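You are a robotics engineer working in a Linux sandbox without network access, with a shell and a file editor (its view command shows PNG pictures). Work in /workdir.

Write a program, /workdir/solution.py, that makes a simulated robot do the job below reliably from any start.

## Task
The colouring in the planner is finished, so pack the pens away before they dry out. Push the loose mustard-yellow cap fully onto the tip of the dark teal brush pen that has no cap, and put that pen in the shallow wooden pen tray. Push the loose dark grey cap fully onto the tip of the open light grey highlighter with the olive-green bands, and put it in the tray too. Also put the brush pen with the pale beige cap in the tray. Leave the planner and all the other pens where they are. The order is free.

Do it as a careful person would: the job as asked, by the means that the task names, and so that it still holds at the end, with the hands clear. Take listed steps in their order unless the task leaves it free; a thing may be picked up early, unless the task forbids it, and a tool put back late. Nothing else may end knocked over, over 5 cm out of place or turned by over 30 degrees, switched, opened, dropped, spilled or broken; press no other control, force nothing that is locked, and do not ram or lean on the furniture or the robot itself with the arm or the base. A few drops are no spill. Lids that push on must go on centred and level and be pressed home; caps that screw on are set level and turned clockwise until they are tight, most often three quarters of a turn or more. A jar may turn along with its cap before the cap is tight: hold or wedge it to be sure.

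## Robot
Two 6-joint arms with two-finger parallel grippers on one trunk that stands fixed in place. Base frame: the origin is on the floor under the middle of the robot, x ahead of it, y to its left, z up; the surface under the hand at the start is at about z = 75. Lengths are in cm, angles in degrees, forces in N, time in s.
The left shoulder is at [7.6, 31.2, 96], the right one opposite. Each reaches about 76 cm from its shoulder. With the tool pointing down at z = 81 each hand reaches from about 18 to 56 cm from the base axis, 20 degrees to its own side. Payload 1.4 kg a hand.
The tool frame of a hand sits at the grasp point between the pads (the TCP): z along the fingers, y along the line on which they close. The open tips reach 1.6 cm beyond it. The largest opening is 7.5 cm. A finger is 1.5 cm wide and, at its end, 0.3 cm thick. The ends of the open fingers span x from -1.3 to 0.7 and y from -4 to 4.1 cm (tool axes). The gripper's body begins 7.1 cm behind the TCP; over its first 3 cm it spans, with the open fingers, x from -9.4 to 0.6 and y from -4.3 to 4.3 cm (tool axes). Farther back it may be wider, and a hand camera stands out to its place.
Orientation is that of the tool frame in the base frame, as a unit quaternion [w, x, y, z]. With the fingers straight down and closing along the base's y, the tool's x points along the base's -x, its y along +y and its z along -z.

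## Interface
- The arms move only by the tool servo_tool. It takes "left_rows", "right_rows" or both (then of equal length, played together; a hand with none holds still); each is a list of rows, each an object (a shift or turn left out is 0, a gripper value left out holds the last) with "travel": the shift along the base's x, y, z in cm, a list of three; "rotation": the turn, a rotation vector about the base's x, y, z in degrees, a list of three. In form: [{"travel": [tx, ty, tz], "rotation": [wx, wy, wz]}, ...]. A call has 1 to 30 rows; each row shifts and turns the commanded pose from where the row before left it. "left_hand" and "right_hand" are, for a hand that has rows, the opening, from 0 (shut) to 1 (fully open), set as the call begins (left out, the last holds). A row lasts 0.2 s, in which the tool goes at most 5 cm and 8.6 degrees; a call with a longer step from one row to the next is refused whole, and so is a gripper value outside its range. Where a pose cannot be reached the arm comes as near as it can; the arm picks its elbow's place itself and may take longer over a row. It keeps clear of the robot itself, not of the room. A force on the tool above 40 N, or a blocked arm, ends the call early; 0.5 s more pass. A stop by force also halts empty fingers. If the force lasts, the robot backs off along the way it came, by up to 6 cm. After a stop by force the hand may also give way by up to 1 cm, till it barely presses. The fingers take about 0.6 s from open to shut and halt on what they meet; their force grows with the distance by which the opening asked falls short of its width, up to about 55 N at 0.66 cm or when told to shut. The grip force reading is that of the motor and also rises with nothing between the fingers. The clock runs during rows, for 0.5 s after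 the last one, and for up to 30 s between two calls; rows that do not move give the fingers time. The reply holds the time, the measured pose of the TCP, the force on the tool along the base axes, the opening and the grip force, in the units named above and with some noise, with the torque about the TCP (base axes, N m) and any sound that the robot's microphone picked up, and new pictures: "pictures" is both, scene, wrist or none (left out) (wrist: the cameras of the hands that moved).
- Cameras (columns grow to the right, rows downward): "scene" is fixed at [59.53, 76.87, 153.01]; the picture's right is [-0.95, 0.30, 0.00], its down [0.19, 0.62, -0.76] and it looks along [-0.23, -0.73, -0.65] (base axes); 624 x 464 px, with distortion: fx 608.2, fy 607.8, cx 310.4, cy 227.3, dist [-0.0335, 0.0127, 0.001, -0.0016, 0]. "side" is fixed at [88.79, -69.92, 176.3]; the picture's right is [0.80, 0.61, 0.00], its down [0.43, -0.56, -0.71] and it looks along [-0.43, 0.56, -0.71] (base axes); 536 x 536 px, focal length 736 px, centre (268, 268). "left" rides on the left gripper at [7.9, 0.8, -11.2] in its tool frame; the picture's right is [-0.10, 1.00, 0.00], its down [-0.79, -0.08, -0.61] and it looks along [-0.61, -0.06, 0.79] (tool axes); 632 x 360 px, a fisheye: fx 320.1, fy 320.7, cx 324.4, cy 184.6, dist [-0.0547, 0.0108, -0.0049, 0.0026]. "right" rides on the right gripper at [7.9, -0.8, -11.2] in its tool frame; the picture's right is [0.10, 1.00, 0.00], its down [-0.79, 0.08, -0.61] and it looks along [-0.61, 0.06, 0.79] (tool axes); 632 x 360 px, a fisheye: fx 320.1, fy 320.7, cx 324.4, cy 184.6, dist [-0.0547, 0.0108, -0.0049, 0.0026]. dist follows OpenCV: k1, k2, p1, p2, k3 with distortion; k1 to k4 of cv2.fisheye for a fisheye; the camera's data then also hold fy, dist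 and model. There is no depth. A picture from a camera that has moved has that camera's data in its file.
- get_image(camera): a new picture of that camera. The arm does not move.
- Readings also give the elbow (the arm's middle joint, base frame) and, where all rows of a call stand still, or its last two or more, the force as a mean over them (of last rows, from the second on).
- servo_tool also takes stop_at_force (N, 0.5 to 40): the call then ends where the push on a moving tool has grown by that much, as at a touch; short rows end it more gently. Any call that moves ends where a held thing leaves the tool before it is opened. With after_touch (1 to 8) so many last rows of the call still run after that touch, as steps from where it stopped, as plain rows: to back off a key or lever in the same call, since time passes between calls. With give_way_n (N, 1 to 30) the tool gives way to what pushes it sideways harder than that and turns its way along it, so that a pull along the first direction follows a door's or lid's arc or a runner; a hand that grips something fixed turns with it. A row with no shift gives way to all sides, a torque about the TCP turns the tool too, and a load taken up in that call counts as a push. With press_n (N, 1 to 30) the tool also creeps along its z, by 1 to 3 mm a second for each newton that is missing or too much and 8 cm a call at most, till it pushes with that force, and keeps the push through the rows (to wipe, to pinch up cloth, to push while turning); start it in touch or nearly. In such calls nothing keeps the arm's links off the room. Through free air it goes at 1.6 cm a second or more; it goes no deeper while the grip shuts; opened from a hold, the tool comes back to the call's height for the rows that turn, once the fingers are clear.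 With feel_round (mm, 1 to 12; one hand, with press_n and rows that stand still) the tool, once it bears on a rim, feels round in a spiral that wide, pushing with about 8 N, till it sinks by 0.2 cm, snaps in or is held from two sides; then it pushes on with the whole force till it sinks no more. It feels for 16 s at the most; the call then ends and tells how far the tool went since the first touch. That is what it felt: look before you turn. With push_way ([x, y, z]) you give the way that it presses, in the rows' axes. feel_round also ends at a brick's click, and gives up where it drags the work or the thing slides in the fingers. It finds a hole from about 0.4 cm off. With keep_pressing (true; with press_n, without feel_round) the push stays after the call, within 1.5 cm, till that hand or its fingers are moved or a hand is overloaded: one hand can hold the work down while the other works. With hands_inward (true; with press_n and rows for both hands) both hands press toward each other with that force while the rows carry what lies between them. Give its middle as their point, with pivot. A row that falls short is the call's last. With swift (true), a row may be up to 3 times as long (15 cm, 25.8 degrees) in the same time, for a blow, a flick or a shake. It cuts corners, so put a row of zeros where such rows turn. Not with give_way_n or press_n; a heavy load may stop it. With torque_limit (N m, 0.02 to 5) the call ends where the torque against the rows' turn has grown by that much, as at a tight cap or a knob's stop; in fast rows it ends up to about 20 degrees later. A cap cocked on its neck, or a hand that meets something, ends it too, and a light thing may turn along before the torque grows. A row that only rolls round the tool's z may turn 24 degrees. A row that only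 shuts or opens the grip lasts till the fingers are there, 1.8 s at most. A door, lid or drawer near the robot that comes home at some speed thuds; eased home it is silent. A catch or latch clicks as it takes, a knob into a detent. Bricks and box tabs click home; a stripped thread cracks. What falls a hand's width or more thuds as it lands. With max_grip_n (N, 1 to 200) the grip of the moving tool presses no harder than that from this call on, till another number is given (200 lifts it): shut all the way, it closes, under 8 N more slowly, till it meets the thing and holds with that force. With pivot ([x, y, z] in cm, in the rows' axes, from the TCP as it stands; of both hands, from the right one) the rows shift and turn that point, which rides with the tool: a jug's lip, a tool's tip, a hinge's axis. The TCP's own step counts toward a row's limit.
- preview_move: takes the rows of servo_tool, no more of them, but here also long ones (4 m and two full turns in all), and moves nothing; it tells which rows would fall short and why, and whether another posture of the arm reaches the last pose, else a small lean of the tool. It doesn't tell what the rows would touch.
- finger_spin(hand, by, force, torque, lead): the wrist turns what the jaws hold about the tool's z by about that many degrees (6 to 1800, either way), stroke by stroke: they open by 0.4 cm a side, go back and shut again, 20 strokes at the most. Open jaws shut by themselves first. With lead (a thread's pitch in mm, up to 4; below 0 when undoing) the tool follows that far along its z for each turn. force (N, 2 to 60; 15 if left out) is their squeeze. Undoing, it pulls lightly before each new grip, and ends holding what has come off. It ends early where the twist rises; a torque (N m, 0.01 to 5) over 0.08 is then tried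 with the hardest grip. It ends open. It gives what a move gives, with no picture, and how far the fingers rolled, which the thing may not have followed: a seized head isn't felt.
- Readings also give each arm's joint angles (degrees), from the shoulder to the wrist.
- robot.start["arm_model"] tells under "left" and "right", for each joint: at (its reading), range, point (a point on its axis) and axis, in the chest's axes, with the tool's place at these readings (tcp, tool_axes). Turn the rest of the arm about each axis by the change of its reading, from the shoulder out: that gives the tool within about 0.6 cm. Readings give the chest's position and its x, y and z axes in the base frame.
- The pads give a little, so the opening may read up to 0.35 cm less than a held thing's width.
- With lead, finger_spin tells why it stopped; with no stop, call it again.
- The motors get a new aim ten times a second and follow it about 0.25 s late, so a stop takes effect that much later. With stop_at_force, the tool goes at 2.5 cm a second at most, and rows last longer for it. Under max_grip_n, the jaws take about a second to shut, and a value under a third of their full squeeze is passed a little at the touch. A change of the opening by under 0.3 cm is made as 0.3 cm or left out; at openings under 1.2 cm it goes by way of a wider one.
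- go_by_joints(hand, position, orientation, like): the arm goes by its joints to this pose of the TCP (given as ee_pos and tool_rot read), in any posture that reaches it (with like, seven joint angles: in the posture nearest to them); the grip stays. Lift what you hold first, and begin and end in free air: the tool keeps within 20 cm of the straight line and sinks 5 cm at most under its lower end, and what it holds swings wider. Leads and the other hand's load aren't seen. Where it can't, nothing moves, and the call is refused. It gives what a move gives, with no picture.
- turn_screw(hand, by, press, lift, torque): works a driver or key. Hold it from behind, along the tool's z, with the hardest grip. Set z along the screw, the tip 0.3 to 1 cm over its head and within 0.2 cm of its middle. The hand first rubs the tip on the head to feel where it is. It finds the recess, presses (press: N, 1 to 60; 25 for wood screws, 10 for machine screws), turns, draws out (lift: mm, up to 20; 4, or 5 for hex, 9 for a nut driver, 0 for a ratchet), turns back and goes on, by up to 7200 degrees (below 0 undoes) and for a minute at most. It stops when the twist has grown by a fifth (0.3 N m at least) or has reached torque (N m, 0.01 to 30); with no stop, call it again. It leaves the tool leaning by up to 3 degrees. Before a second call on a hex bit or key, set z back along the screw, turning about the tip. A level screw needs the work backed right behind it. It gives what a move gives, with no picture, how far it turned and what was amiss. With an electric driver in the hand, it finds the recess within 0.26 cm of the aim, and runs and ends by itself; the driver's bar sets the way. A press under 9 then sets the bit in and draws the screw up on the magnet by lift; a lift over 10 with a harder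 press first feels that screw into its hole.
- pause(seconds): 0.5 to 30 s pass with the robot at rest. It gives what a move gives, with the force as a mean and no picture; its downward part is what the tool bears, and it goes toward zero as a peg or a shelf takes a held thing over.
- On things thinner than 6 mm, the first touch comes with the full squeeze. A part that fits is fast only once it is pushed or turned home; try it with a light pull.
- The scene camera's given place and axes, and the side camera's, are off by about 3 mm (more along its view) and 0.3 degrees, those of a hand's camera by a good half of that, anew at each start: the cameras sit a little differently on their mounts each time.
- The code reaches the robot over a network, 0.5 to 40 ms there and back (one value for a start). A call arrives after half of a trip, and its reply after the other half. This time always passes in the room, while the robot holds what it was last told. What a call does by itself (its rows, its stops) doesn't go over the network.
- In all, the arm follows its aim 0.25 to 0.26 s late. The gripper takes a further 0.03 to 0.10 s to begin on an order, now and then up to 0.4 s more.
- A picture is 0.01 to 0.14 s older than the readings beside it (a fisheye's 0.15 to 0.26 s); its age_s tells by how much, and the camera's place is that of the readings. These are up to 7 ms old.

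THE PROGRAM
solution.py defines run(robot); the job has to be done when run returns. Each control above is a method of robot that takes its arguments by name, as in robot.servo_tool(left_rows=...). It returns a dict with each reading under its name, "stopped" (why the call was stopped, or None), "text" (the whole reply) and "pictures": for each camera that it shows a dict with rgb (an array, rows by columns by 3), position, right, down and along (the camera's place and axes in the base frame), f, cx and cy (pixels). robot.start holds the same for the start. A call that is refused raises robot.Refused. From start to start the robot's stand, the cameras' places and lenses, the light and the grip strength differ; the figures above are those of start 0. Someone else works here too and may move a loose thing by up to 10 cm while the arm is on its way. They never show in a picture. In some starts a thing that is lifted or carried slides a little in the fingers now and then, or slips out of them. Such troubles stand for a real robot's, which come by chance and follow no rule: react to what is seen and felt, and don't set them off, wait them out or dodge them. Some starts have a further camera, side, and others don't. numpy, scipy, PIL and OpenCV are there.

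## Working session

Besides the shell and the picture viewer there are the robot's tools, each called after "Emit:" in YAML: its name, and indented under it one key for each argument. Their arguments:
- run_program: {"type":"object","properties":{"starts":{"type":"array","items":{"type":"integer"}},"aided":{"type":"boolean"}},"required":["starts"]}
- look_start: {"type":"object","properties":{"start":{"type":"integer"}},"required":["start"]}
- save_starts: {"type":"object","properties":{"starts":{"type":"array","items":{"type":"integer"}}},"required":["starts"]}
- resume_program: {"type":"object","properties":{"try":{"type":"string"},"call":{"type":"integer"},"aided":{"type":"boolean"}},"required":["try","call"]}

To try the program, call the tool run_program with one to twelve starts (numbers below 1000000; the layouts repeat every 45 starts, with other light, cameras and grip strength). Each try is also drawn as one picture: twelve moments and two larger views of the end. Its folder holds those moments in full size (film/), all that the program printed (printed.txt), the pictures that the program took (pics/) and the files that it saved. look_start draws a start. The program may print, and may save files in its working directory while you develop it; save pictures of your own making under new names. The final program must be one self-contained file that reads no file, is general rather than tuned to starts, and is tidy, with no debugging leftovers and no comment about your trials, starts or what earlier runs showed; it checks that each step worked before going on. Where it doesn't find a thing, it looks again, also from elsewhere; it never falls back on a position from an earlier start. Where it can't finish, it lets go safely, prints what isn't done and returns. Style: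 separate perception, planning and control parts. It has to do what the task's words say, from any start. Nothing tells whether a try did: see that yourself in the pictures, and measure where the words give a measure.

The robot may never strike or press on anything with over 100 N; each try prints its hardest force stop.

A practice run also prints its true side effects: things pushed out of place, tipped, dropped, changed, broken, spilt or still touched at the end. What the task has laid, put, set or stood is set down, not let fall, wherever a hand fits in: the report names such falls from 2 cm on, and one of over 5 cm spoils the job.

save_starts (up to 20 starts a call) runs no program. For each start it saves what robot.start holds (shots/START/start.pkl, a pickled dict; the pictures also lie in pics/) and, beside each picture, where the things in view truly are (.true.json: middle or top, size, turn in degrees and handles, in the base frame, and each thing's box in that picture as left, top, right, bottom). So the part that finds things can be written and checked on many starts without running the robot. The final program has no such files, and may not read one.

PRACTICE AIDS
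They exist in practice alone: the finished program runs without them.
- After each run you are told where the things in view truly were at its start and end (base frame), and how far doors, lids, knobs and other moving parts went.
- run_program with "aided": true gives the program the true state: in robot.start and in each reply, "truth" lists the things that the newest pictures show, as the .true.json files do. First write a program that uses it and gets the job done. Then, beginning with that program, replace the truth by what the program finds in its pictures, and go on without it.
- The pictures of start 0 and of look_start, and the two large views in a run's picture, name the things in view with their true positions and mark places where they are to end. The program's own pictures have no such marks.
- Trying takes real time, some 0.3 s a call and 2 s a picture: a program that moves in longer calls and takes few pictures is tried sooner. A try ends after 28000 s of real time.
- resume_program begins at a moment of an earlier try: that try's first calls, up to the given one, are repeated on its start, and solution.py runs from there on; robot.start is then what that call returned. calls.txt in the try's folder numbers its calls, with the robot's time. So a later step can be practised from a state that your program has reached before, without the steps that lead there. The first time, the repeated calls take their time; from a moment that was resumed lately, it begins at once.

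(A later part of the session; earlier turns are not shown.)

```bash
cd /workdir; cat src/f_job.py
```

```text
# ======================================================================
# The job
# ======================================================================

# The left hand's places for looking the table over, as (TCP, heading, roll, lean); the right hand's are mirrored.
SURVEY = (((25, 30, 97), 180, 0, 5), ((38, 26, 96), 180, 0, 0), ((33, 6, 95), 170, 0, 0),
          ((33, -14, 86), 30, -50, 0), ((34, 24, 89), 110, 0, 0), ((47, 22, 91), 175, 0, -15), ((34, 20, 89), 250, 0, 0))
SURVEY_SHIFTS = ((0, 0, 0), (-2, 5, -3), (1, 2, -5), (-1, 10, -2))
ATTEMPTS = 6
ROUNDS = 2
HARDEST_PUSH = 24.0


class Handling:
    """Taking a thing and putting it down, each checked by sight and feel."""

    def __init__(self, rig, scene):
        self.rig, self.scene = rig, scene

    def hover(self, arm, held, place, rolls, opening=None):
        """Bring a hand over the pose in which its load is at a resting place.  Gives the hand's roll."""
        (cost,), (roll,) = reach(self.scene, arm.kin, held, place.as_array, rolls)
        if not np.isfinite(cost):
            raise Trouble(f"the {place.kind.name} is out of the {arm.side} hand's reach there")
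        tcp, tool = resting_pose(self.scene, held, place, roll)
        self.rig.stand_by(self.rig.other(arm))
        self.rig.travel(arm, tcp + HOVER * UP, tool, opening)
        return roll

    def spot(self, arm, kind):
        """Look closely at a resting thing and note just where it is."""
        refine, least = (recognise_patch, 2 * SURE) if kind in self.scene.jumbled else (recognise, SURE)
        rod, sureness = refine(self.scene.rods.pop(kind), self.rig.look(arm))
        if sureness < least:
            raise Trouble(f"the {kind.name} does not show where it was")
        self.scene.rods[kind] = rod
        return rod

    def get_down(self, arm, tcp, tool):
        if self.rig.land(arm, tcp, tool) > 0.65:
            raise Trouble(f"the {arm.side} hand does not get down to its place")

    def straddle(self, arm, held, rod, roll):
        """Lower the open fingers on both sides of a thing.  Gives its place in the hand."""
        tcp, tool = resting_pose(self.scene, held, rod, roll)
        opening = np.clip(2 * self.scene.room(rod.at(held.pad_place), rod.kind) - 1.3, 2.0, 3.2)
        self.rig.glide(arm, tcp + 1.5 * UP, tool, tries=2, tolerance=0.15, opening=opening)
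        if rod.standing:
            self.rig.glide(arm, tcp, tool, tries=2, tolerance=0.15)
        elif rod.kind in self.scene.jumbled:
            self.rig.touch(arm, tcp, tool, pace=0.3)
        else:
            self.get_down(arm, tcp, tool)
        return rod.in_hand(tcp, tool)

    def wedge_in(self, arm, held, rod, roll):
        """Get the fingers on both sides of a cap that is hemmed in: set them down shut beyond one of its ends,
        open them, and slide them along it.  Gives its place in the hand."""
        scene, kind = self.scene, rod.kind
        rod = resting_places(scene, kind, rod.middle[None], unit(rod.way * [1, 1, 0])[None])[0].pick(0)
        tcp, tool = resting_pose(scene, held, rod, roll)
        ends = rod.at([-2.2, kind.length + 2.2])
        room = scene.tray.inside(ends) if scene.tray.taken(rod.middle) else scene.room(ends, kind)
        start = tcp + rod.at([-1.4, kind.length + 1.4])[room.argmax()] - rod.at(held.pad_place)
        self.rig.glide(arm, start + 2.4 * UP, tool, opening=0.0)
        self.rig.glide(arm, start + 1.5 * UP, tool, tries=3, tolerance=0.1)
        self.get_down(arm, start, tool)
        self.rig.set_fingers(arm, 2.6)
        self.rig.touch(arm, tcp, tool, pace=0.4)
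        self.get_down(arm, tcp, tool)
        return rod.in_hand(tcp, tool)

    def take(self, hold):
        rig, scene, arm, held, kind = self.rig, self.scene, hold.arm, hold.held, hold.held.kind
        roll = self.hover(arm, held, scene.rods[kind], PICK_ROLLS, FULL_OPENING)
        tcp, tool = resting_pose(scene, held, self.spot(arm, kind), roll)
        rig.glide(arm, tcp + 2.2 * UP, tool, tries=2, tolerance=0.15, opening=5.0)
        rod = self.spot(arm, kind)
        between = (self.wedge_in if scene.hemmed_in(rod) else self.straddle)(arm, held, rod, roll)
        rig.set_fingers(arm, 0.0)
        arm.held = between.centred
        del scene.rods[kind]
        scene.jumbled.discard(kind)
        if not arm.grips:
            rig.let_go(arm, 0.8)
            raise Trouble(f"the fingers have not closed on the {kind.name} alone")
        rig.shift(arm, HOVER * UP)
        if not arm.sight_load(rig.look(arm)[0]):
            rig.stand_by(arm)
            arm.sight_load(rig.look(arm)[0])

    def sight_place(self, arm, place):
        """Look at the load, and make sure that its place is still what it was."""
        view = self.rig.look(arm)[0]
        arm.sight_load(view)
        view.hide_balls(arm.load.spine(25), np.full(25, 0.9))
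        if self.scene.tray.inside(place.middle) > 0 and not self.scene.tray_stays(view):
            raise Trouble("the tray does not show where it was")
        if not is_bare(view, place):
            raise Trouble(f"the place for the {place.kind.name} is not free")

    def tuck(self, arm, place, roll):
        """Dip one end of a pen that only just fits into the tray, and slide it up to the wall,
        so that the other end is sure to clear the rim.  Gives the place that the pen is then over."""
        def pose(end, shift):
            return holding_pose(arm.held, dipped(place, end, shift), roll)

        end = max((1, -1), key=lambda end: arm.kin.margin(arm.kin.joints(*pose(end, 0))))
        tcp, tool = pose(end, -0.7)
        self.rig.glide(arm, tcp + 1.2 * UP, tool)
        for shift in (-0.7, 0.5):
            self.rig.touch(arm, *pose(end, shift))
        return Rod(place.kind, place.at(-0.45 * end), place.way)

    def put(self, arm, place):
        rig = self.rig
        roll = self.hover(arm, arm.held, place, PUT_ROLLS)
        for height in (2.2, 1.7):
            self.sight_place(arm, place)
            tcp, tool = resting_pose(self.scene, arm.held, place, roll)
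            rig.glide(arm, tcp + height * UP, tool, tries=2, tolerance=0.12)
        if 0 < self.scene.tray.inside(place.middle) and place.kind.length > 2 * Tray.INNER[0] - 2:
            place = self.tuck(arm, place, roll)
            tcp, tool = resting_pose(self.scene, arm.held, place, roll)
        self.get_down(arm, tcp, tool)
        rig.let_go(arm, 0.8)
        self.scene.rods[place.kind] = place
        rig.shift(arm, HOVER * UP)
        rig.set_fingers(arm, FULL_OPENING)
        self.spot(arm, place.kind)


class Capping:
    """Pushing the cap in one hand onto the pen in the other; the pen's hand ends with the capped pen."""

    def __init__(self, rig, arms, pair, meeting):
        self.rig, self.arms, self.pair, self.meeting = rig, arms, pair, meeting
        self.pen_arm, self.cap_arm = arms
        pen_tcp, cap_tcp = (meeting.pose(arm.held, role)[0] for role, arm in enumerate(arms))
        self.span = (cap_tcp - pen_tcp) @ meeting.way

    @property
    def overlap(self):
        """How far the pen's tip is inside the cap."""
        pen, cap = self.pen_arm.load, self.cap_arm.load
        return (pen.front - cap.front) @ pen.way

    @property
    def miss(self):
        """How far the cap's mouth is off the pen's axis."""
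        pen, cap = self.pen_arm.load, self.cap_arm.load
        return norm(np.cross(cap.front - pen.front, pen.way))

    def sight(self):
        """Note where both cameras show the pen and the cap.  Gives whether they do so plainly."""
        views, depth, plain = self.rig.look(*self.arms), self.overlap, True
        for arm, own, other, covered in zip(self.arms, views, views[::-1], (depth + 0.45, 0.0)):
            if depth < -0.3:
                arm.sight_load(own)
            fit = fit_facing(arm.held, own, other, covered)
            if fit.support > 0.4 and fit.lengths[0] > 0.5:
                arm.held = fit.rod.in_hand(*arm.pose)
            plain &= fit.support > 0.5 and fit.lengths.min() > 0.3
        return plain

    def cap_pose(self, gap):
        """The pose of the cap's hand with the mouth on the pen's axis, this far before its tip."""
        pen = self.pen_arm.load
        self.meeting = Meeting(pen.front, pen.way, self.meeting.rolls)
        return self.meeting.pose(self.cap_arm.held, 1, gap)

    def line_up(self):
        """Bring the cap close before the tip, as true as the cameras tell."""
        for gap in (1.4, 0.65, 0.55, 0.45):
            self.rig.glide(self.cap_arm, *self.cap_pose(gap), tries=3, tolerance=0.2 * gap)
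            if self.sight() and gap < 1 and self.miss < 0.25:
                return

    def slide_to(self, depth):
        """Slide the cap this far over the pen; where its rim catches, draw it back a little and try again."""
        for _ in range(4):
            self.rig.touch(self.cap_arm, *self.cap_pose(-depth))
            if self.overlap > min(depth - 0.5, self.pair.depth - 1.2):
                return True
            self.rig.touch(self.cap_arm, *self.cap_pose(0.45 - self.overlap))
        return False

    def thread(self):
        """Slide the cap over the pen's tip in short steps.  Gives whether the tip went in."""
        for gap, tries in ((0.3, 3), (0.0, 2), (-0.35, 1), (-0.75, 1)):
            for _ in range(tries):
                (self.rig.glide if gap > 0 else self.rig.touch)(self.cap_arm, *self.cap_pose(gap))
                if self.miss < 0.14:
                    break
        self.sight()
        if self.miss > 0.42 or self.overlap < 0.3:
            return False
        depths = np.arange(self.pair.depth - 0.2, 1.0, -0.7)[::-1]
        return all(map(self.slide_to, depths)) and self.miss < 0.42

    def aims(self, rest, force):
        """The arms' aims with which they push toward each other from their postures at rest."""
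        return [q + arm.kin.strain(q, force * self.meeting.push(role), self.meeting.tip)
                for role, (arm, q) in enumerate(zip(self.arms, rest))]

    def bearable(self, rest, force):
        """Whether both arms can push with this force."""
        return all(arm.kin.margin(aim) > 0 and norm(arm.kin.pose(aim)[0] - arm.kin.pose(q)[0]) < MOST_LAG
                   for arm, q, aim in zip(self.arms, rest, self.aims(rest, force)))

    def press(self, rest, force):
        """Let the hands push toward each other with a force, or pull if it is below 0."""
        self.rig.play({arm: [aim] for arm, aim in zip(self.arms, self.aims(rest, force))}, pace=1.0)
        self.rig.check_grips()

    def seat(self):
        """Push harder and harder till the cap snaps home, then try it with a light pull.  Gives whether it is fast."""
        tcp, tool = self.cap_arm.pose
        rest = self.pen_arm.q, self.cap_arm.kin.joints(tcp + (self.pair.depth - self.overlap) * self.meeting.push(1), tool)
        most = max(force for force in np.arange(0, HARDEST_PUSH + 0.1, 0.5) if self.bearable(rest, force))
        self.rig.heard = []
        try:
            for force in np.r_[3, 7, np.arange(10, most, 2), most]:
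                self.press(rest, force)
                if self.rig.heard or (force > 5 and self.overlap < self.pair.depth - 0.5):
                    break
            self.press(rest, force / 2)
        finally:
            self.press(rest, 0.0)
        if "snap" not in self.rig.heard:
            return False
        before = self.overlap
        self.press(rest, -2.5)
        parted = before - self.overlap
        self.press(rest, 0.0)
        return parted < 0.7 and "pop" not in self.rig.heard

    def part(self, gap):
        """Draw the cap's hand straight back along the pen, to about this gap."""
        for _ in range(3):
            way = self.pen_arm.load.way if self.pen_arm.held else self.meeting.way
            short = self.span + gap - (self.cap_arm.pose[0] - self.pen_arm.pose[0]) @ way
            if short > 0.5:
                self.rig.shift(self.cap_arm, short * way)

    def carry_out(self):
        rig, pen_arm, cap_arm = self.rig, self.pen_arm, self.cap_arm
        taken = [arm.held for arm in self.arms]
        rig.travel(pen_arm, *self.meeting.pose(pen_arm.held, 0))
        rig.glide(pen_arm, *self.meeting.pose(pen_arm.held, 0), tries=2, tolerance=0.3)
        rig.travel(cap_arm, *self.meeting.pose(cap_arm.held, 1, STAND_OFF))
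        try:
            self.sight()
            for _ in range(4):
                self.line_up()
                if self.thread() and self.seat():
                    break
                self.part(1.4)
            else:
                raise Trouble(f"the {self.pair.cap.name} does not go on")
        except Trouble:
            self.part(STAND_OFF)
            raise
        finally:
            for arm, held in zip(self.arms, taken):
                if arm.held:
                    arm.held = Rod(held.kind, held.at(held.pad_place - arm.held.pad_place), held.way)
        pen_arm.held = Rod(self.pair.capped, pen_arm.held.at(self.pair.depth - self.pair.cap.length), pen_arm.held.way)
        rig.let_go(cap_arm, 2.0)
        rig.shift(cap_arm, -3.5 * cap_arm.pose[1][:, 2])


class Job:
    """What to do next, by what is known of the table and what the hands hold."""

    def __init__(self, robot):
        self.scene = Scene()
        self.rig = Rig(robot, self.scene)
        self.handling = Handling(self.rig, self.scene)
        self.surveys, self.setbacks, self.calibrated, self.stale = 0, 0, False, True
        self.capped, self.chance = set(), np.random.default_rng(0)

    @property
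    def free_arms(self):
        return [arm for arm in self.rig.arms if not arm.held]

    def holder(self, kind):
        return next((arm for arm in self.rig.arms if arm.held and arm.held.kind is kind), None)

    def scatter(self, costs):
        """Costs with some chance added after setbacks, so that a plan that fails is not tried for ever."""
        return costs + self.setbacks * self.chance.random(np.shape(costs))

    def survey(self):
        """Look the table over with the empty hands, each time from other places."""
        shift, views = SURVEY_SHIFTS[self.surveys % len(SURVEY_SHIFTS)], []
        self.surveys += 1
        for arm in self.free_arms:
            self.rig.stand_by(self.rig.other(arm))
            for tcp, heading, roll, lean in SURVEY:
                tool = hand_axes(direction(heading * arm.sign), roll * arm.sign, lean)
                self.rig.travel(arm, np.add(tcp, shift) * [1, arm.sign, 1], tool, FULL_OPENING)
                views += self.rig.look(arm)
        if not self.calibrated:
            self.calibrated = calibrate(views) > 300
            if not self.calibrated:
                raise Trouble("the hands' views of the table do not agree")
        kinds = [BEIGE_PEN]
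        for pair in PAIRS:
            kinds += [pair.capped] if pair in self.capped else [pair.pen, pair.cap]
        if views:
            self.scene.update(TableMap(views), [kind for kind in kinds if not self.holder(kind)])
        if self.scene.tray is None:
            raise Trouble("the tray is not found")

    def routes(self, kind):
        if kind not in self.scene.rods:
            raise Trouble(f"the {kind.name} is not found")
        return Routes(self.scene, self.free_arms, self.scene.rods[kind], self.scatter)

    def put_aside(self, arm, places=None, costs=None):
        """Put a hand's load down at the cheapest of these places, or else at a free one near by."""
        if places is None:
            places, costs = staging_places(self.scene, arm.load, arm.held.way[2] > 0.65)
        costs = self.scatter(costs + reach(self.scene, arm.kin, arm.held, places, PUT_ROLLS)[0])
        if not np.isfinite(costs.min(initial=np.inf)):
            raise Trouble(f"there is no place to put the {arm.held.kind.name} down")
        self.handling.put(arm, places.pick(costs.argmin()))

    def advance(self, step):
        if not np.isfinite(step.cost):
            raise Trouble(f"the {step.hold.held.kind.name} cannot be reached")
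        self.handling.take(step.hold)
        if step.places is not None:
            self.put_aside(step.hold.arm, step.places, step.onward)

    def cap(self, pair):
        """One step toward a capped pen."""
        arms = self.holder(pair.pen), self.holder(pair.cap)
        unsuited = [arm for arm in self.rig.arms if arm.held and not np.isfinite(capping_cost(arm.held, pair))]
        if unsuited:
            return self.put_aside(unsuited[0])
        if all(arms):
            self.rig.stand_by(arms[1])
            meeting = plan_meeting(self.scene, arms, pair, self.scatter)
            if meeting is None or self.setbacks % 4 == 3:
                self.setbacks += 1
                return self.put_aside(self.chance.choice(arms))
            try:
                return Capping(self.rig, arms, pair, meeting).carry_out()
            finally:
                if self.holder(pair.capped):
                    self.capped.add(pair)
        missing = [kind for kind in (pair.cap, pair.pen) if not self.holder(kind)]
        if any(arms) and missing[0] not in self.scene.rods:
            self.stale = True
            return self.put_aside(arms[0] or arms[1])
        routes = [self.routes(kind) for kind in missing]
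        options = [[route.best(lambda hold: capping_cost(hold.held, pair) if hold.arm is arm else np.inf)
                    for route, arm in zip(routes, order)] for order in (self.free_arms, self.free_arms[::-1])]
        steps = min(options, key=lambda steps: sum(step.cost for step in steps))
        if any(arms) and not np.isfinite(steps[0].cost):
            return self.put_aside(arms[0] or arms[1])
        self.advance(min(steps, key=lambda step: step.places is None))

    def pack(self, kind):
        """One step toward a capped pen in the tray."""
        strays = [arm for arm in self.rig.arms if arm.held and arm.held.kind is not kind]
        if strays:
            return self.put_aside(strays[0])
        arm, (places, costs) = self.holder(kind), tray_places(self.scene, kind)

        def packing_cost(hold):
            return (reach(self.scene, hold.arm.kin, hold.held, places, PUT_ROLLS)[0] + costs).min()

        if arm is None:
            self.advance(self.routes(kind).best(packing_cost))
        elif np.isfinite(packing_cost(Hold(arm, arm.held, 0))):
            self.put_aside(arm, places, costs)
        else:
            self.put_aside(arm)

    def persist(self, done, step=None):
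        """Take steps till something is done, looking the table over anew after each trouble."""
        self.setbacks = 0
        for _ in range(4 * ATTEMPTS):
            try:
                if self.stale:
                    self.rig.recover()
                    self.survey()
                    self.stale = False
                if done():
                    return
                step()
            except Trouble as trouble:
                print(f"Trouble: {trouble}.")
                self.stale, self.setbacks = True, self.setbacks + 1
                if self.setbacks >= ATTEMPTS:
                    return

    def undone(self):
        """What is left to do, in words."""
        left = [f"the {pair.cap.name} is not on its pen" for pair in PAIRS if pair not in self.capped]
        pens = [pair.capped for pair in PAIRS] + [BEIGE_PEN]
        return left + [f"the {kind.name} is not seen in the tray" for kind in pens if not self.scene.packed(kind)]

    def work(self):
        """Cap and pack the pens, then empty the hands and look the result over."""
        for pair in PAIRS:
            self.persist(lambda: pair in self.capped, lambda: self.cap(pair))
            if pair in self.capped:
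                self.persist(lambda: self.scene.packed(pair.capped), lambda: self.pack(pair.capped))
        self.persist(lambda: self.scene.packed(BEIGE_PEN), lambda: self.pack(BEIGE_PEN))
        for arm in self.rig.arms:
            self.persist(lambda: not arm.held, lambda: self.put_aside(arm))
        self.stale = True
        self.persist(lambda: True)

    def withdraw(self):
        """Let go of anything still held, just above the table, and take the hands clear."""
        for arm in self.rig.arms:
            try:
                if arm.held:
                    self.rig.shift(arm, (TABLE_Z - lowest(*arm.pose, arm.held, arm.opening)) * UP)
                    self.rig.let_go(arm, 1.0)
                    self.rig.shift(arm, HOVER * UP)
                self.rig.stand_by(arm)
            except Trouble as trouble:
                print(f"Trouble: {trouble}.")


def run(robot):
    job = Job(robot)
    for _ in range(ROUNDS):
        job.work()
        if not job.undone():
            break
    job.withdraw()
    print("Not done: " + "; ".join(job.undone()) + "." if job.undone() else "All three pens lie capped in the tray.")
```

```bash
cd /workdir; cat src/b_camera.py; cat dev/tail.py; cat dev/build.sh
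```

```text
# ======================================================================
# Perception: pictures and calibration
# ======================================================================

FINGER_HULLS = (
    np.array([[0.75, 0, 1.6], [-0.7, 0, 1.6], [0.75, 0.25, 1.5], [0.8, 0.65, -1.4], [-2.8, 0, -1.4], [0.8, 0, -1.4]]),
    np.array([[0.8, 0, -1.4], [0.8, 0.65, -1.4], [-2.8, 0, -1.4], [1.0, 2.3, -5.4], [0.9, 2.4, -7.1], [-5.5, 0, -7.1],
              [0.9, 0, -7.1]]),
)
PALM_HULL = np.array([[x, y, z] for x, z in ((0.8, -6.3), (0.8, -10.0)) for y in np.linspace(-4.6, 4.6, 7)])


class View:
    """A hand camera's picture, placed by the calibrated arm.  `tints` holds each pixel's blueness, greenness
    and lightness as logarithms relative to the table's wood; `clear` marks the pixels that show no robot."""

    def __init__(self, picture, kin, q, opening):
        self.rgb, self.kin, self.q, self.opening = picture["rgb"], kin, q, opening
        self.lens = np.array([[picture["f"], 0, picture["cx"]], [0, picture.get("fy", picture["f"]), picture["cy"]],
                              [0, 0, 1.0]])
        self.dist = np.array(picture["dist"], float)
        tcp, tool, _, _ = kin.chain(q)
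        axes = Rotation.from_matrix(np.array([picture["right"], picture["down"], picture["along"]]).T).as_matrix()
        self.mount = tool.T @ (np.array(picture["position"]) - tcp), tool.T @ axes
        self.place()
        rows, columns = np.indices(self.rgb.shape[:2])
        self.clear = (np.hypot(columns - picture["cx"], rows - picture["cy"]) < 0.97 * picture["f"]).astype(np.uint8)
        self.hide_fingers(self.tcp, self.tool, opening, 4)
        self.hide(self.tcp + PALM_HULL @ self.tool.T, 8)

        level = np.log(cv2.GaussianBlur(self.rgb.astype(np.float32), (0, 0), 0.7) + 12)
        tints = np.dstack([level[..., 2] - level[..., 0], level[..., 1] - level[..., 0], level[..., 1]])
        shown = tints[self.clear > 0]
        self.tints = tints - np.median(shown[shown[:, 0] < np.percentile(shown[:, 0], 15) + 0.2], 0)

    def pose_with(self, error):
        tcp, tool = self.kin.pose(self.q, error)
        return tcp + tool @ (self.mount[0] + error[11:14]), tool @ self.mount[1]

    def place(self):
        self.tcp, self.tool = self.kin.pose(self.q)
        self.eye, self.axes = self.pose_with(self.kin.error)

    def hide(self, points, margin):
        """Mark the outline of these points as showing nothing of the table."""
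        hull = cv2.convexHull(np.round(self.project(points)).astype(np.int32))
        cv2.fillConvexPoly(self.clear, hull, 0)
        cv2.polylines(self.clear, [hull], True, 0, 2 * margin)

    def hide_fingers(self, tcp, tool, opening, margin):
        for sign in (-1, 1):
            for hull in FINGER_HULLS:
                self.hide(tcp + ((hull + [0, opening / 2, 0]) * [1, sign, 1]) @ tool.T, margin)

    def hide_balls(self, centres, radii):
        ring = direction(np.arange(0, 360, 30))
        for centre, radius in zip(centres, radii):
            if angle_between(centre - self.eye, self.axes[:, 2]) < 75:
                self.hide(centre + radius * ring @ hand_axes(centre - self.eye)[:, [1, 2, 0]].T, 1)

    def project(self, points):
        local = (points - self.eye) @ self.axes
        radius = np.hypot(local[..., 0], local[..., 1]) + 1e-9
        angle = np.minimum(np.arctan2(radius, local[..., 2]), 1.5)
        scale = angle * np.polyval(np.r_[self.dist[::-1], 1], angle * angle) / radius
        return local[..., :2] * scale[..., None] * np.diag(self.lens)[:2] + self.lens[:2, 2]

    def sample(self, image, pixels):
        """Values of a picture-sized array at any array of pixel places."""
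        count = pixels.size // 2
        places = np.resize(pixels.astype(np.float32), (count // 1024 + 1, 1024, 2))
        values = cv2.remap(image, places, None, cv2.INTER_LINEAR)
        return values.reshape((-1,) + image.shape[2:])[:count].reshape(pixels.shape[:-1] + image.shape[2:])

    def sees(self, pixels):
        return self.sample(self.clear * np.uint8(255), pixels) == 255

    def coarseness(self, points):
        """Roughly the cm that a pixel spans on a level surface at these points."""
        ray = points - self.eye
        return norm(ray) / self.lens[0, 0] * np.sqrt(norm(ray) / np.abs(ray[..., 2]))


class Plan:
    """A raster over the table: rows run along x, columns along y."""

    def __init__(self, step, low=(12.0, -52.0), high=(80.0, 52.0)):
        self.step, self.low = step, np.array(low)
        self.xy = np.stack(np.meshgrid(*[np.arange(a, b, step) for a, b in zip(low, high)], indexing="ij"), -1)
        self.shape = self.xy.shape[:2]

    def points(self, z):
        return np.dstack([self.xy, np.full(self.shape, z)])

    def lookup(self, raster, points):
        cell = np.clip(np.round((points[..., :2] - self.low) / self.step).astype(int), 0, np.array(self.shape) - 1)
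        return raster[cell[..., 0], cell[..., 1]]


PATCH = 14


def grain(view, plan):
    """The view laid onto the table with only its fine texture left, and how coarse it is at each whole patch."""
    points = plan.points(TABLE_Z)
    pixels = view.project(points)
    grey = view.sample(cv2.GaussianBlur(np.log(view.rgb.mean(2, dtype=np.float32) + 10), (0, 0), 0.7), pixels)
    texture = cv2.GaussianBlur(grey, (0, 0), 0.9) - cv2.GaussianBlur(grey, (0, 0), 5)
    whole = cv2.erode(view.sees(pixels).astype(np.uint8), np.ones((2 * PATCH + 5,) * 2)) > 0
    return texture, np.where(whole, view.coarseness(points), np.inf)


def match_patch(patch, texture, cell, reach):
    """Shift in cells at which the patch recurs near `cell`, and how sharply, or None."""
    span = PATCH + reach
    score = cv2.matchTemplate(texture[cell[0] - span:cell[0] + span + 1, cell[1] - span:cell[1] + span + 1], patch,
                              cv2.TM_CCOEFF_NORMED)
    i, j = np.unravel_index(score.argmax(), score.shape)
    if score[i, j] < 0.55 or min(i, j) == 0 or max(i, j) == 2 * reach:
        return None
    s = score[i - 1:i + 2, j - 1:j + 2].astype(float)
    mixed = (s[2, 0] + s[0, 2] - s[2, 2] - s[0, 0]) / 4
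    bend = np.array([[2 * s[1, 1] - s[0, 1] - s[2, 1], mixed], [mixed, 2 * s[1, 1] - s[1, 0] - s[1, 2]]])
    if np.linalg.eigvalsh(bend)[0] < 1e-3:
        return None
    fine = np.linalg.solve(bend, [(s[2, 1] - s[0, 1]) / 2, (s[1, 2] - s[1, 0]) / 2])
    return np.array([i, j]) - reach + np.clip(fine, -1, 1), bend


def match_views(views, step, reach):
    """Places on the table that two views share: both views' numbers and rays, and a weight for their gap."""
    plan = Plan(step)
    textures, coarse = zip(*[grain(view, plan) for view in views])
    coarse, span, matches = np.array(coarse), PATCH + reach, []
    for cell in np.transpose(grid(*[np.arange(span, n - span, 2.1 / step) for n in plan.shape])).astype(int):
        here = coarse[:, cell[0], cell[1]]
        first, *others = np.argsort(here)[:6]
        patch = textures[first][cell[0] - PATCH:cell[0] + PATCH + 1, cell[1] - PATCH:cell[1] + PATCH + 1]
        point = np.r_[plan.xy[cell[0], cell[1]], TABLE_Z]
        for other in others:
            found = match_patch(patch, textures[other], cell, reach) if here[other] < 0.22 else None
            if found is None:
                continue
            pair = (views[first], point), (views[other], point + np.r_[found[0] * step, 0])
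            rays = [unit(at - view.eye) for view, at in pair]
            parallax = (rays[0] / rays[0][2] - rays[1] / rays[1][2])[:2]
            height = 0.03 if patch.std() < 0.035 else 1.0
            spread = (step / 3) ** 2 * (0.04 * np.linalg.inv(found[1]) + np.eye(2))
            weight = np.linalg.cholesky(np.linalg.inv(spread + height**2 * np.outer(parallax, parallax))).T
            matches.append(([first, other], [ray @ view.axes for ray, (view, _) in zip(rays, pair)], weight))
    return [np.array(column) for column in zip(*matches)]


ERROR_SPREAD = np.array([1, 0.35, 0.35, 3, 3, 3.5, 2, 2, 0.3, 0.18, 0.18, 0.14, 0.12, 0.14])
PLAY_SPREAD = np.array([0.12, 0.12, 0.15, 0.07, 0.1, 0.06])


def adjust(views, step, reach, tolerance):
    """Refit the arms' errors, and a little play for each view, so that the views agree about the table.
    Gives the number of places on which they do."""
    matches = match_views(views, step, reach)
    if not matches:
        return 0
    numbers, rays, weights = matches
    kins = list(dict.fromkeys(view.kin for view in views))
    spread = np.r_[np.tile(ERROR_SPREAD, len(kins)), np.tile(PLAY_SPREAD, len(views))]
    usual = np.r_[np.tile(Kinematics.USUAL_ERROR, len(kins)), np.zeros(6 * len(views))]
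    state = np.r_[np.concatenate([kin.error for kin in kins]), np.zeros(6 * len(views))]
    size = len(ERROR_SPREAD)
    for _ in range(8):
        change = np.zeros((len(views), 6, len(state)))
        for n, view in enumerate(views):
            own, play = kins.index(view.kin) * size, len(kins) * size + 6 * n
            view.kin.error = state[own:own + size].copy()
            view.place()
            for k, nudge in enumerate(0.01 * np.eye(size)):
                eye, axes = view.pose_with(view.kin.error + nudge)
                change[n, :, own + k] = np.r_[turn_vector(axes @ view.axes.T), eye - view.eye] / 0.01
            change[n, :, play:play + 6] = np.eye(6)
            view.axes, view.eye = turn(state[play:play + 3]) @ view.axes, view.eye + state[play + 3:play + 6]
        eyes = np.array([view.eye for view in views])[numbers]
        ways = apply(np.array([view.axes for view in views])[numbers], rays)
        ways *= ((TABLE_Z - eyes[..., 2]) / ways[..., 2])[..., None]
        gaps = apply(weights, ((eyes + ways)[:, 0] - (eyes + ways)[:, 1])[:, :2])
        flatten = (np.eye(3) - (ways / ways[..., 2:])[..., None] * UP)[..., :2, :]
        swing = np.radians(np.cross(ways[..., None, :], np.eye(3)))
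        slopes = weights[:, None] @ np.concatenate([flatten @ swing, flatten], -1)
        trust = 0.5 / np.hypot(1, norm(gaps) / tolerance)
        slope = (slopes[:, 0] @ change[numbers[:, 0]] - slopes[:, 1] @ change[numbers[:, 1]]) * trust[:, None, None]
        slope = slope.reshape(-1, len(state))
        state -= np.linalg.solve(slope.T @ slope + np.diag(spread**-2),
                                 slope.T @ (gaps * trust[:, None]).ravel() + (state - usual) / spread**2)
    return int((norm(gaps) < 1.5).sum())


def calibrate(views):
    """Find both arms' errors from views of the table; each arm's first three must be alike in attitude."""
    kins = list(dict.fromkeys(view.kin for view in views))
    for kin in kins:
        adjust([view for view in views if view.kin is kin][:3], 0.25, 10, 4)
    for view in views:
        view.place()
    adjust(views, 0.25, 14, 3)
    adjust(views, 0.15, 6, 1.5)
    agreed = adjust(views, 0.15, 3, 1)
    drift = np.mean([view.tcp - view.kin.chain(view.q)[0] for view in views], 0) * [1, 1, 0]
    for kin in kins:
        kin.error[6:9] -= drift
    for view in views:
        view.tcp, view.eye = view.tcp - drift, view.eye - drift
    return agreed


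# ---------------- development only
import pickle, time, traceback
np.set_printoptions(suppress=True, linewidth=200, precision=2)
VERBOSE = 2
_NAMES = {"open brush pen": "ochre brush pen", "mustard cap": "ochre pen cap", "open highlighter": "olive highlighter", "grey cap": "olive highlighter cap",
          "beige-capped pen": "sand brush pen", "capped highlighter": "olive highlighter", "capped brush pen": "ochre brush pen"}
class Rec:
    def __init__(s, robot): s.r = robot; s.start = robot.start; s.log = [('start', {}, robot.start)]; s.Refused = robot.Refused; s.notes = []
    def __getattr__(s, n):
        f = getattr(s.r, n)
        def g(**k):
            o = f(**k); s.log.append((n, k, o))
            m = [l for l in o['text'].split('\n') if not l.startswith(('left_', 'right_', 'chest', 'time', 'left joints', 'right joints', 'truth', 'Picture', 'picture'))]
            if n == 'servo_tool' and (o.get('stopped') or o.get('heard') or 'reach' in o['text']): say('MSG', o.get('stopped'), o.get('heard'), str(m)[:300])
            return o
        return g
def say(*a, loud=False):
    line = f"[{len(REC.log)-1} t{REC.log[-1][2].get('time', 0):.0f}] " + ' '.join(str(x) for x in a)
    REC.notes.append(line)
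    if loud: print(line)
def _truth(name):
    for t in REC.log[-1][2].get('truth', []):
        if t['name'] == _NAMES.get(name, name) and 'centre' in t: return np.array(t['centre']), t.get('yaw'), t.get('tilt')
def _fmt(r): return f"{r.kind.name} mid {r.middle} hd {heading_of(r.way):.1f} rise {np.degrees(np.arcsin(r.way[2])):.1f}"
def _wrap(cls, name, after=None, before=None):
    f = getattr(cls, name) if cls else globals()[name]
    def g(*a, **k):
        if before: before(*a, **k)
        r = f(*a, **k)
        if after: after(r, *a, **k)
        return r
    if cls: setattr(cls, name, g)
    else: globals()[name] = g
def _snap(tag, job):
    STATES.append((len(REC.log) - 1, tag, pickle.dumps(dict(err=[a.kin.error for a in job.rig.arms], aim=[a.aim for a in job.rig.arms],
        held=[a.held and (a.held.kind.name, a.held.front, a.held.way) for a in job.rig.arms], tray=job.scene.tray and (job.scene.tray.middle, job.scene.tray.heading, job.scene.tray.edge),
        rods={k.name: (r.front, r.way) for k, r in job.scene.rods.items()}, bare=np.packbits(job.scene.bare), capped=[p in job.capped for p in PAIRS]))))
STATES = []
_wrap(Job, '__init__', after=lambda r, job, robot: globals().__setitem__('JOB', job))
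_wrap(Job, 'cap', before=lambda job, p: _snap('cap', job)); _wrap(Job, 'pack', before=lambda job, p: _snap('pack', job))
_wrap(Rig, 'look', after=lambda r, *a: _snap('look', JOB))
_wrap(None, 'calibrate', after=lambda r, v: say('calibrated', r))
_wrap(Job, 'survey', after=lambda r, job: say('survey', job.scene.tray, [k.name for k in job.scene.jumbled], *['\n      ' + _fmt(x) for x in job.scene.rods.values()]))
_wrap(Handling, 'take', before=lambda s, h: say('TAKE', h.held.kind.name, h.arm.side, f'back {h.held.pad_place:.1f} way', h.held.way), after=lambda r, s, h: say(' width', h.arm.opening))
_wrap(Handling, 'put', before=lambda s, a, p: say('PUT', a.side, _fmt(p)))
_wrap(Capping, 'carry_out', before=lambda s: say('MEET', s.pen_arm.side, s.meeting.tip, heading_of(s.meeting.way).round(), s.meeting.way[2].round(2), np.array(s.meeting.rolls)), after=lambda r, s: say('CAPPED'))
_wrap(None, 'recognise', after=lambda r, rod, v: len(v) == 1 and say(' spot', _fmt(r[0]), f'sure {r[1]:.2f}', 'moved', r[0].middle - rod.middle, 'T', _truth(rod.kind.name)))
_wrap(None, 'recognise_patch', after=lambda r, rod, v, *a: len(v) == 1 and say(' patch', _fmt(r[0]), f'sure {r[1]:.2f}', 'moved', r[0].middle - rod.middle, 'T', _truth(rod.kind.name)))
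_wrap(Handling, 'wedge_in', before=lambda *a: say(' WEDGE'))
_wrap(Rig, 'land', after=lambda r, *a: say(f'  land {r:.2f}'))
_wrap(None, 'fit_held', after=lambda f, h, v: say(' load', _fmt(f.rod), f'sup {f.support:.2f}', f.lengths, f.anchors, f'back {h.pad_place:.2f}>{f.rod.in_hand(v.tcp, v.tool).pad_place:.2f}', 'T', _truth(f.rod.kind.name)))
_wrap(None, 'fit_facing', after=lambda f, h, v, o, c: say(' face', _fmt(f.rod), f'sup {f.support:.2f}', f.lengths, 'moved', f.rod.in_hand(v.tcp, v.tool).at(1) - h.at(1), f.rod.in_hand(v.tcp, v.tool).way, 'T', _truth(f.rod.kind.name)))
def _gap(a): p, c = a[0].load, a[1].load; return f'gap {(c.front - p.front) @ p.way:.2f} miss {norm(np.cross(c.front - p.front, p.way)):.2f} skew {angle_between(p.way, -c.way):.1f}'
_wrap(Capping, 'sight', after=lambda r, s: say(' SIGHT', r, _gap(s.arms)))
_wrap(Capping, 'thread', after=lambda r, s: say(' THREADED', r, _gap(s.arms)))
_wrap(Capping, 'cap_pose', before=lambda s, g: VERBOSE > 1 and say(f'   to {g:.2f} from', _gap(s.arms)))
_wrap(Capping, 'seat', after=lambda r, s: say(' SEATED', r))
_wrap(Handling, 'tuck', after=lambda r, s, *a: say(' tucked', _fmt(r)))
_wrap(Rig, 'glide', after=lambda r, s, a, *x, **k: VERBOSE > 1 and say('   glide', a.side, r))
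_wrap(Capping, 'press', after=lambda r, s, rest, f, *a: say(f'  press {f:.1f}', _gap(s.arms), s.rig.heard, 'strain', *[np.abs(x.aim - x.q).max().round(1) for x in s.arms], 'lag', *[norm(x.kin.pose(x.aim)[0] - x.pose[0]).round(1) for x in s.arms]))
_wrap(Trouble, '__init__', before=lambda s, t: say('TROUBLE', t))
ROUNDS = 1
_run = run
def run(robot):
    global REC
    REC = Rec(robot); t = time.process_time()
    try: _run(REC)
    except Exception: say(traceback.format_exc(), loud=True)
    finally:
        say('end cpu', round(time.process_time() - t), loud=True)
        open('notes.txt', 'w').write('\n'.join(REC.notes) + '\n'); pickle.dump(REC.log, open('log.pkl', 'wb')); pickle.dump(STATES, open('states.pkl', 'wb'))
#!/bin/bash
cd /workdir; cat src/[a-f]_*.py "$@" > solution.py; python3 -m pyflakes solution.py 2>/dev/null | head; python3 -c "import ast;ast.parse(open('solution.py').read())"; wc -l solution.py
```

```bash
cd /workdir; sed -n 1,300p src/c_things.py
```

```text
# ======================================================================
# Perception: pens, caps and the tray
# ======================================================================


def ramp(value, off, on):
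    return np.clip((value - off) / (on - off), 0, 1)


def shade(tints, colour):
    """How well tints fit a named colour, from 0 to 1."""
    blue, green, light = np.moveaxis(tints, -1, 0)
    if colour == "warm":
        return ramp(blue, 0.6, 0.38)
    if colour == "wood":
        return ramp(blue, 0.27, 0.19) * ramp(blue, -0.42, -0.28) * ramp(green - 0.25 * blue, -0.14, -0.07) * ramp(light, -1, -0.8)
    if colour == "teal":
        return ramp(blue, 0.4, 0.65) * ramp(green, 0.22, 0.34) * ramp(light, 0.05, -0.12)
    if colour == "light":
        return ramp(blue, 0.4, 0.6) * ramp(green, 0.42, 0.34) * ramp(light, -0.6, -0.35) * ramp(light, 0.42, 0.3)
    if colour == "banded":
        return ramp(blue, 0.7, 0.45) * ramp(green, 0.08, 0.14) * ramp(light, -0.6, -0.35)
    if colour == "dark":
        return ramp(blue - 0.45 * light, 0.4, 0.6) * ramp(green - 0.35 * blue, 0.13, 0.07) * ramp(light, 0.0, -0.2)
    if colour == "slate":
        return ramp(blue + 0.3 * np.clip(light + 0.4, 0, 1), 0.52, 0.66) * ramp(green - 0.35 * blue, 0.11, 0.06)
    if colour == "mustard":
        return ramp(blue, -0.1, -0.3)
    return ramp(blue, 0.16, 0.28) * ramp(blue, 0.62, 0.5) * ramp(green, -0.05, 0.02) * ramp(light, -0.75, -0.5)


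def blend(views, points, images=None):
    """The views' tints (or other images of theirs) at these points, the sharpest views counting most,
    and whether any view shows them."""
    total, weights = 0.0, np.full(points.shape[:-1], 1e-9)
    for view, image in zip(views, images or [view.tints for view in views]):
        pixels, coarse = view.project(points), view.coarseness(points)
        weight = view.sees(pixels) * (coarse < 0.35) / (coarse + 0.05) ** 4
        total += view.sample(np.atleast_3d(image), pixels) * weight[..., None]
        weights += weight
    return total / weights[..., None], weights > 1e-6


def sharpest(views, point, count):
    """The views that show a point best."""
    return sorted(views, key=lambda view: view.coarseness(point) + 1 - view.sees(view.project(point)))[:count]


def likeness(rod, tints_at, least=0.0, lenient=False):
    """How well each of an array of places shows the rod's colours, with bare flanks.  `tints_at` gives tints
    and visibility at points.  To be `lenient` is to let parts be hidden, and one of them look wrong."""
    kind, score = rod.kind, np.ones(len(rod.front))
    flanks = [(0.2 * kind.length, 0.9 * kind.length, "warm", side * (kind.radius + 0.6)) for side in (-1, 1)]
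    for first, last, colour, offset in [part + (0.0,) for part in kind.colours] + flanks:
        alive = np.flatnonzero(score > least)
        if not len(alive):
            break
        points = Rod(kind, rod.front[alive], rod.way[alive]).along(np.linspace(first, last, 7))
        across = unit(np.cross(rod.way[alive], UP))[:, None]
        fits = []
        for shift in (-0.42, 0.0, 0.42) if colour == "mustard" else (offset,):
            tints, seen = tints_at(points + shift * across)
            fits.append(np.where(seen, shade(tints, colour), 0.85 * lenient or 0.7 * (colour in ("warm", "wood"))))
        score[alive] *= np.clip(np.max(fits, 0).mean(1) / (0.4 if colour == "banded" else 0.85), 0.45 * lenient, 1)
    return score


def best_apart(rods, scores, least, count=10):
    """The best few of an array of places; at each spot there is at most one either way round."""
    chosen, scores, middles = [], scores.copy(), rods.middle
    while len(chosen) < count and len(scores) and scores.max() > least:
        near, alike = norm(middles - middles[scores.argmax()]) < 2.5, rods.way @ rods.way[scores.argmax()]
        top = near & (alike > 0.8) & (scores > 0.9 * scores.max())
        chosen.append(Rod(rods.kind, rods.front[top].mean(0), unit(rods.way[top].mean(0))))
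        scores[near & (alike > -0.8)] = 0
    return chosen


def upright_likeness(rod, views):
    """How well each of an array of places shows a standing cap, with bare table on both its sides."""
    total, weights = np.zeros(len(rod.front)), np.full(len(rod.front), 1e-9)
    points = rod.along(np.linspace(0.5, rod.kind.length - 0.1, 5))
    for view in views if len(points) else ():
        across = unit(np.cross(points - view.eye, UP)) * (rod.kind.radius + 0.75)
        pixels = view.project(np.stack([points, points + across, points - across]))
        tints = view.sample(view.tints, pixels)
        weight = view.sees(pixels).all((0, 2)) / (view.coarseness(rod.front) + 0.05) ** 2
        total += weight * shade(tints[0], rod.kind.colours[0][2]).mean(1) * shade(tints[1:], "wood").mean(2).prod(0)
        weights += weight
    return total / weights


SCAN_STEP = 0.025


def scan(view, kind, centres, ways, reach):
    """The steps from wood toward the kind's colour along lines through the centres; NaN where the view shows none."""
    offsets = np.arange(-reach - 0.4, reach + 0.41, SCAN_STEP)
    pixels = view.project(centres[:, None] + offsets[:, None] * ways[:, None])
    blur = np.clip(0.6 / np.median(norm(np.diff(pixels, axis=1))), 2.0, 5.0)
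    blue = view.sample(view.tints, pixels) @ [1.0, 0.0, -kind.darkness]
    steps = 3.5 * blur * ndimage.gaussian_filter1d(blue, blur, axis=1, order=1)
    return offsets, np.where(ndimage.minimum_filter1d(view.sees(pixels), 9, axis=1), steps, np.nan)


def centre_of_step(offsets, steps, near):
    weights = np.maximum(np.nan_to_num(steps), 0) ** 2 * (np.abs(offsets - near[:, None]) < 0.17) + 1e-12
    return (weights * offsets).sum(1) / weights.sum(1)


def outline_cues(rod, view, reach, free):
    """Where the view shows the rod's middle line: (place on the rod, normal, offset along it) for each
    station at which both edges show, and at how many they should; yellow on wood need not show well."""
    back, radius, sign = rod.kind.stations
    centres = rod.at(back)
    normals = unit(np.cross(centres - view.eye, rod.way))
    offsets, lead = scan(view, rod.kind, centres - radius[:, None] * normals, normals, reach)
    _, trail = scan(view, rod.kind, centres + radius[:, None] * normals, normals, reach)
    lead, trail = lead * sign[:, None], -trail * sign[:, None]
    shown = ~np.isnan(lead + trail)[:, len(offsets) // 2] & (angle_between(centres - view.eye, rod.way) % 168 > 12)
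    shown &= (free[0] < back) & (back < free[1])
    both = np.nan_to_num(np.minimum(ndimage.maximum_filter1d(np.nan_to_num(lead), 5, axis=1),
                                    ndimage.maximum_filter1d(np.nan_to_num(trail), 5, axis=1)))
    both *= np.abs(offsets) <= reach
    near = offsets[both.argmax(1)]
    found = (centre_of_step(offsets, lead, near) + centre_of_step(offsets, trail, near)) / 2
    good = shown & (both.max(1) > 0.16)
    return back[good], normals[good], found[good], shown @ np.where(good | (sign > 0), 1.0, 0.4)


def step_cues(rod, view, reach):
    """Where the view shows the rod's ends and colour borders, in the form that outline_cues gives."""
    back, radius, sign, end = np.array(rod.kind.steps, float).T
    sight = unit(rod.at(back) - view.eye)
    sideways = unit(np.cross(sight, rod.way))
    facing = unit(np.cross(sideways, rod.way))
    facing *= -np.sign(dot(facing, sight))[:, None]
    face_shows = (end > 0) & ((sight @ rod.way < 0) == (back < 1))
    points = rod.at(back) + facing * np.where(face_shows, -radius, radius)[:, None]
    normals = unit(rod.way - sight * (sight @ rod.way)[:, None])
    slant = normals @ rod.way
    steps = 0
    for share in (-0.35, 0.0, 0.35):
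        offsets, line = scan(view, rod.kind, points + share * radius[:, None] * sideways, normals, reach)
        steps = steps - line * sign[:, None] / 3
    shifts = offsets[np.abs(offsets) <= reach]
    together = sum(np.interp(shifts * k, offsets, np.clip(np.nan_to_num(line), -0.3, 0.8)) for k, line in zip(slant, steps))
    near = shifts[np.argmax(together - 0.1 * (shifts / reach) ** 2)] * slant
    found = centre_of_step(offsets, steps, near)
    strength = np.array([np.interp(at, offsets, line) for at, line in zip(found, steps)])
    good = np.nan_to_num(strength) > 0.2
    return back[good], normals[good], found[good]


@dataclass
class Fit:
    """A rod as the views show it: the share of its visible outline that was found, that outline's length
    in each view, and the number of ends and borders that fix it lengthwise."""

    rod: Rod
    support: float
    lengths: np.ndarray
    anchors: int

    @property
    def good(self):
        return self.support > 0.5 and self.lengths.sum() > 0.5 and self.anchors > 0


def fit_rod(rod, views, pivot, across, spread, reach=(0.8, 1.3), free=(-1, np.inf)):
    """Refine a rod's place.  `spread` is the doubt about the given one at `pivot` (back from the front):
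    lengthwise, along `across` and square to both in cm, then of its direction those two ways in degrees.
    `reach` is how far to seek sideways and lengthwise, `free` the stretch of its outline that nothing covers."""
    across = unit(across - rod.way * (across @ rod.way))
    frame = np.array([rod.way, across, np.cross(rod.way, across)])
    spread = np.r_[spread[:3], np.radians(spread[3:])]
    origin, state = rod.at(pivot), np.zeros(5)
    for sideways, lengthwise in (reach, (0.6 * reach[0], reach[1]), (0.25, 0.4), (0.2, 0.25)):
        cues, shown = [], 0
        for number, view in enumerate(views):
            *line, count = outline_cues(rod, view, sideways, free)
            shown += count
            steps = step_cues(rod, view, lengthwise) if reach[1] else ()
            for found, mark, error in ((line, number, 2.0), (steps, -1, 1.0)):
                error *= 0.012 + 0.2 * norm(origin - view.eye) / view.lens[0, 0]
                cues += [(back, *normal, offset, error, mark) for back, normal, offset in zip(*found)]
        if not cues:
            return Fit(rod, 0.0, np.zeros(len(views)), 0)
        cues = np.array(cues)
        normals, (offsets, errors, marks) = cues[:, 1:4] @ frame.T, cues[:, 4:].T
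        slope = np.c_[normals, normals[:, 1:] * (pivot - cues[:, :1])]
        wanted = offsets + slope @ state
        for tolerance in sideways * np.array([2, 1, 0.5, 0.25, 0.2]):
            trust = 1 / errors**2 / (1 + ((wanted - slope @ state) / max(tolerance, 0.07)) ** 2) ** 2
            state = np.linalg.solve((slope.T * trust) @ slope + np.diag(spread**-2), (slope.T * trust) @ wanted)
        way = unit(np.r_[1, state[3:]] @ frame)
        rod = Rod(rod.kind, origin + state[:3] @ frame + pivot * way, way)
    agree = np.abs(wanted - slope @ state) < np.where(marks < 0, 0.25, 0.08 + errors)
    lengths = 0.2 * np.array([(agree & (marks == number)).sum() for number in range(len(views))])
    return Fit(rod, min((agree & (marks >= 0)).sum() / max(shown, 1), 1.0), lengths, int((agree & (marks < 0)).sum()))


def fit_resting(rod, views, level=True):
    """Refine a rod at rest.  Unless it is known to be `level`, its height and slope are found too."""
    if rod.standing:
        fit = fit_rod(rod, views, 0.0, direction(0), (0.02, 1, 1, 0.1, 0.1))
        fit.rod = Rod(rod.kind, fit.rod.front, DOWN)
        return fit
    height, slope = (0.002, 0.01) if level else (0.7, 4)
    return fit_rod(rod, views, rod.kind.length / 2, np.cross(rod.way, UP), (1.5, 1, height, 8, slope))


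def fit_held(held, view):
    """Refine a rod that the pads hold by their own hand's view, which tells how far it has slid along itself."""
    fits = []
    for slide in (0.0, -0.7, 0.7, -1.4, 1.4):
        rod = Rod(held.kind, held.at(slide), held.way).carried(view.tcp, view.tool)
        fit = fit_rod(rod, [view], held.pad_place + slide, view.tool[:, 1], (0.5, 0.1, 0.002, 1.0, 0.01), (0.5, 0.45))
        fits.append((fit.good * (8 * fit.support + 0.7 * fit.lengths[0] + 0.3 * fit.anchors - 0.2 * abs(slide)), fit))
    return max(fits, key=lambda entry: entry[0])[1]


def fit_facing(held, own, other, covered):
    """Refine a rod that the pads hold by both hands' views; its front is `covered` this far.  It is taken
    to have swung between the pads only if the other hand's view shows that beyond doubt."""
    rod, free = held.carried(own.tcp, own.tool), (covered, held.pad_place - 0.85)
    steady, swung = (fit_rod(rod, [own, other], 1.0, own.tool[:, 1], (0.002, 1.5, 1.5, 3.0, swing), (1.2, 0), free)
                     for swing in (0.3, 12.0))
    return swung if swung.lengths[1] > 1.3 and angle_between(swung.rod.way, steady.rod.way) > 4.5 else steady


def is_bare(view, place):
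    """Whether the view shows nothing but wood where a rod is to lie."""
    points = place.spine(15)[:, None] + np.array([-0.5, 0.0, 0.5])[:, None] * unit(np.cross(place.way, UP))
    tints, seen = blend([view], points)
    return ((shade(tints, "warm") < 0.5) & seen).sum() < 4


def find_rim(views, guess, reach, swing):
    """The tray near a guess, by the light stripe of its rim, and how plainly its second faintest side shows."""
    step, best = 0.1, (-np.inf, guess, 0.0)
    half = np.round((Tray.INNER + Tray.WALL / 2) / step).astype(int)
    span = int(reach / step)
    along, across = np.meshgrid(*[np.arange(-n - span - 8, n + span + 9) * step for n in half], indexing="ij")
    for heading in guess.heading + swing:
        frame = Tray(guess.middle, heading)
        points = frame.point(along, across, Tray.RIM_Z)
        ridges, weights = np.zeros((2,) + along.shape), np.zeros(along.shape)
        for view in views:
            pixels = view.project(points)
            tints = view.sample(view.tints, pixels)
            light = tints[..., 2]
            weight = ndimage.minimum_filter(view.sees(pixels), 11) / (view.coarseness(points) + 0.1) ** 2
            for axis in (0, 1):
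                top, side = ndimage.uniform_filter1d(light, 4, axis, origin=0), ndimage.uniform_filter1d(light, 3, axis)
                top = (top + np.roll(top, -1, axis)) / 2
                rises = np.clip([top - np.roll(side, shift, axis) for shift in (-4, 4)], -0.2, 0.35)
                ridges[axis] += weight * rises.mean(0) * shade(tints, "warm")
            weights += weight
        sums, counts = [], []
        for axis in (0, 1):
            for store, raster in ((sums, ridges[axis] / (weights + 1e-9)), (counts, (weights > 0) * 1.0)):
                line = ndimage.uniform_filter1d(raster, 2 * half[1 - axis] - 9, 1 - axis)
                for sign in (-1, 1):
                    i, j = half + 8 + sign * half * np.eye(2, dtype=int)[axis]
                    store.append(line[i:i + 2 * span + 1, j:j + 2 * span + 1])
        score = np.sum(sums, 0)
        cell = np.unravel_index(score.argmax(), score.shape)
        if score[cell] > best[0]:
            plain = np.sort([s[cell] / max(c[cell], 0.15) for s, c in zip(sums, counts)])[1]
            best = score[cell], Tray(frame.point(*((np.array(cell) - span) * step), 0)[:2], heading), plain
    return best[1:]


def taper_misfit(rod, views):
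    """By how much an open pen's thickness, as the views show it, differs from its kind's where that tapers."""
    back, radius, _ = rod.kind.stations
    centres, total, weights = rod.at(back), np.full(len(back), 1e-9), np.full(len(back), 1e-9)
    for view in views:
        across = np.cross(unit(centres - view.eye), rod.way)
        pixels = view.project(centres[:, None] + np.linspace(-0.8, 0.8, 17)[:, None] * unit(across)[:, None])
        weight = view.sees(pixels).all(1) * norm(across) ** 2 * (20 / norm(centres - view.eye)) ** 4
        total += weight * np.clip(view.sample(view.tints, pixels)[..., 0], 0, 1).sum(1)
        weights += weight
    girth, full = total / weights, radius == rod.kind.radius
    return np.abs(girth / np.median(girth[full]) * rod.kind.radius - radius)[~full].mean()


def ring_gleam(rod, views):
    """How much plainer a cap's shiny ring shows at its own place than as far from the other end."""
    back = rod.kind.ring + np.array([-0.65, -0.45, -0.15, 0.0, 0.15])
    centres, total, weights = rod.at([back, rod.kind.length - back]), 0.0, 1e-9
    for view in views:
        pixels = view.project(centres + rod.kind.radius * unit(np.cross(rod.way, np.cross(view.eye - centres, rod.way))))
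        gleam = view.sample(view.tints, pixels) @ [-1, 0, 1]
        weight = view.sees(pixels).all() / view.coarseness(rod.middle) ** 3
        total += weight * ([1, -1] @ (gleam[:, 2:].mean(1) - gleam[:, :2].mean(1)))
        weights += weight
```

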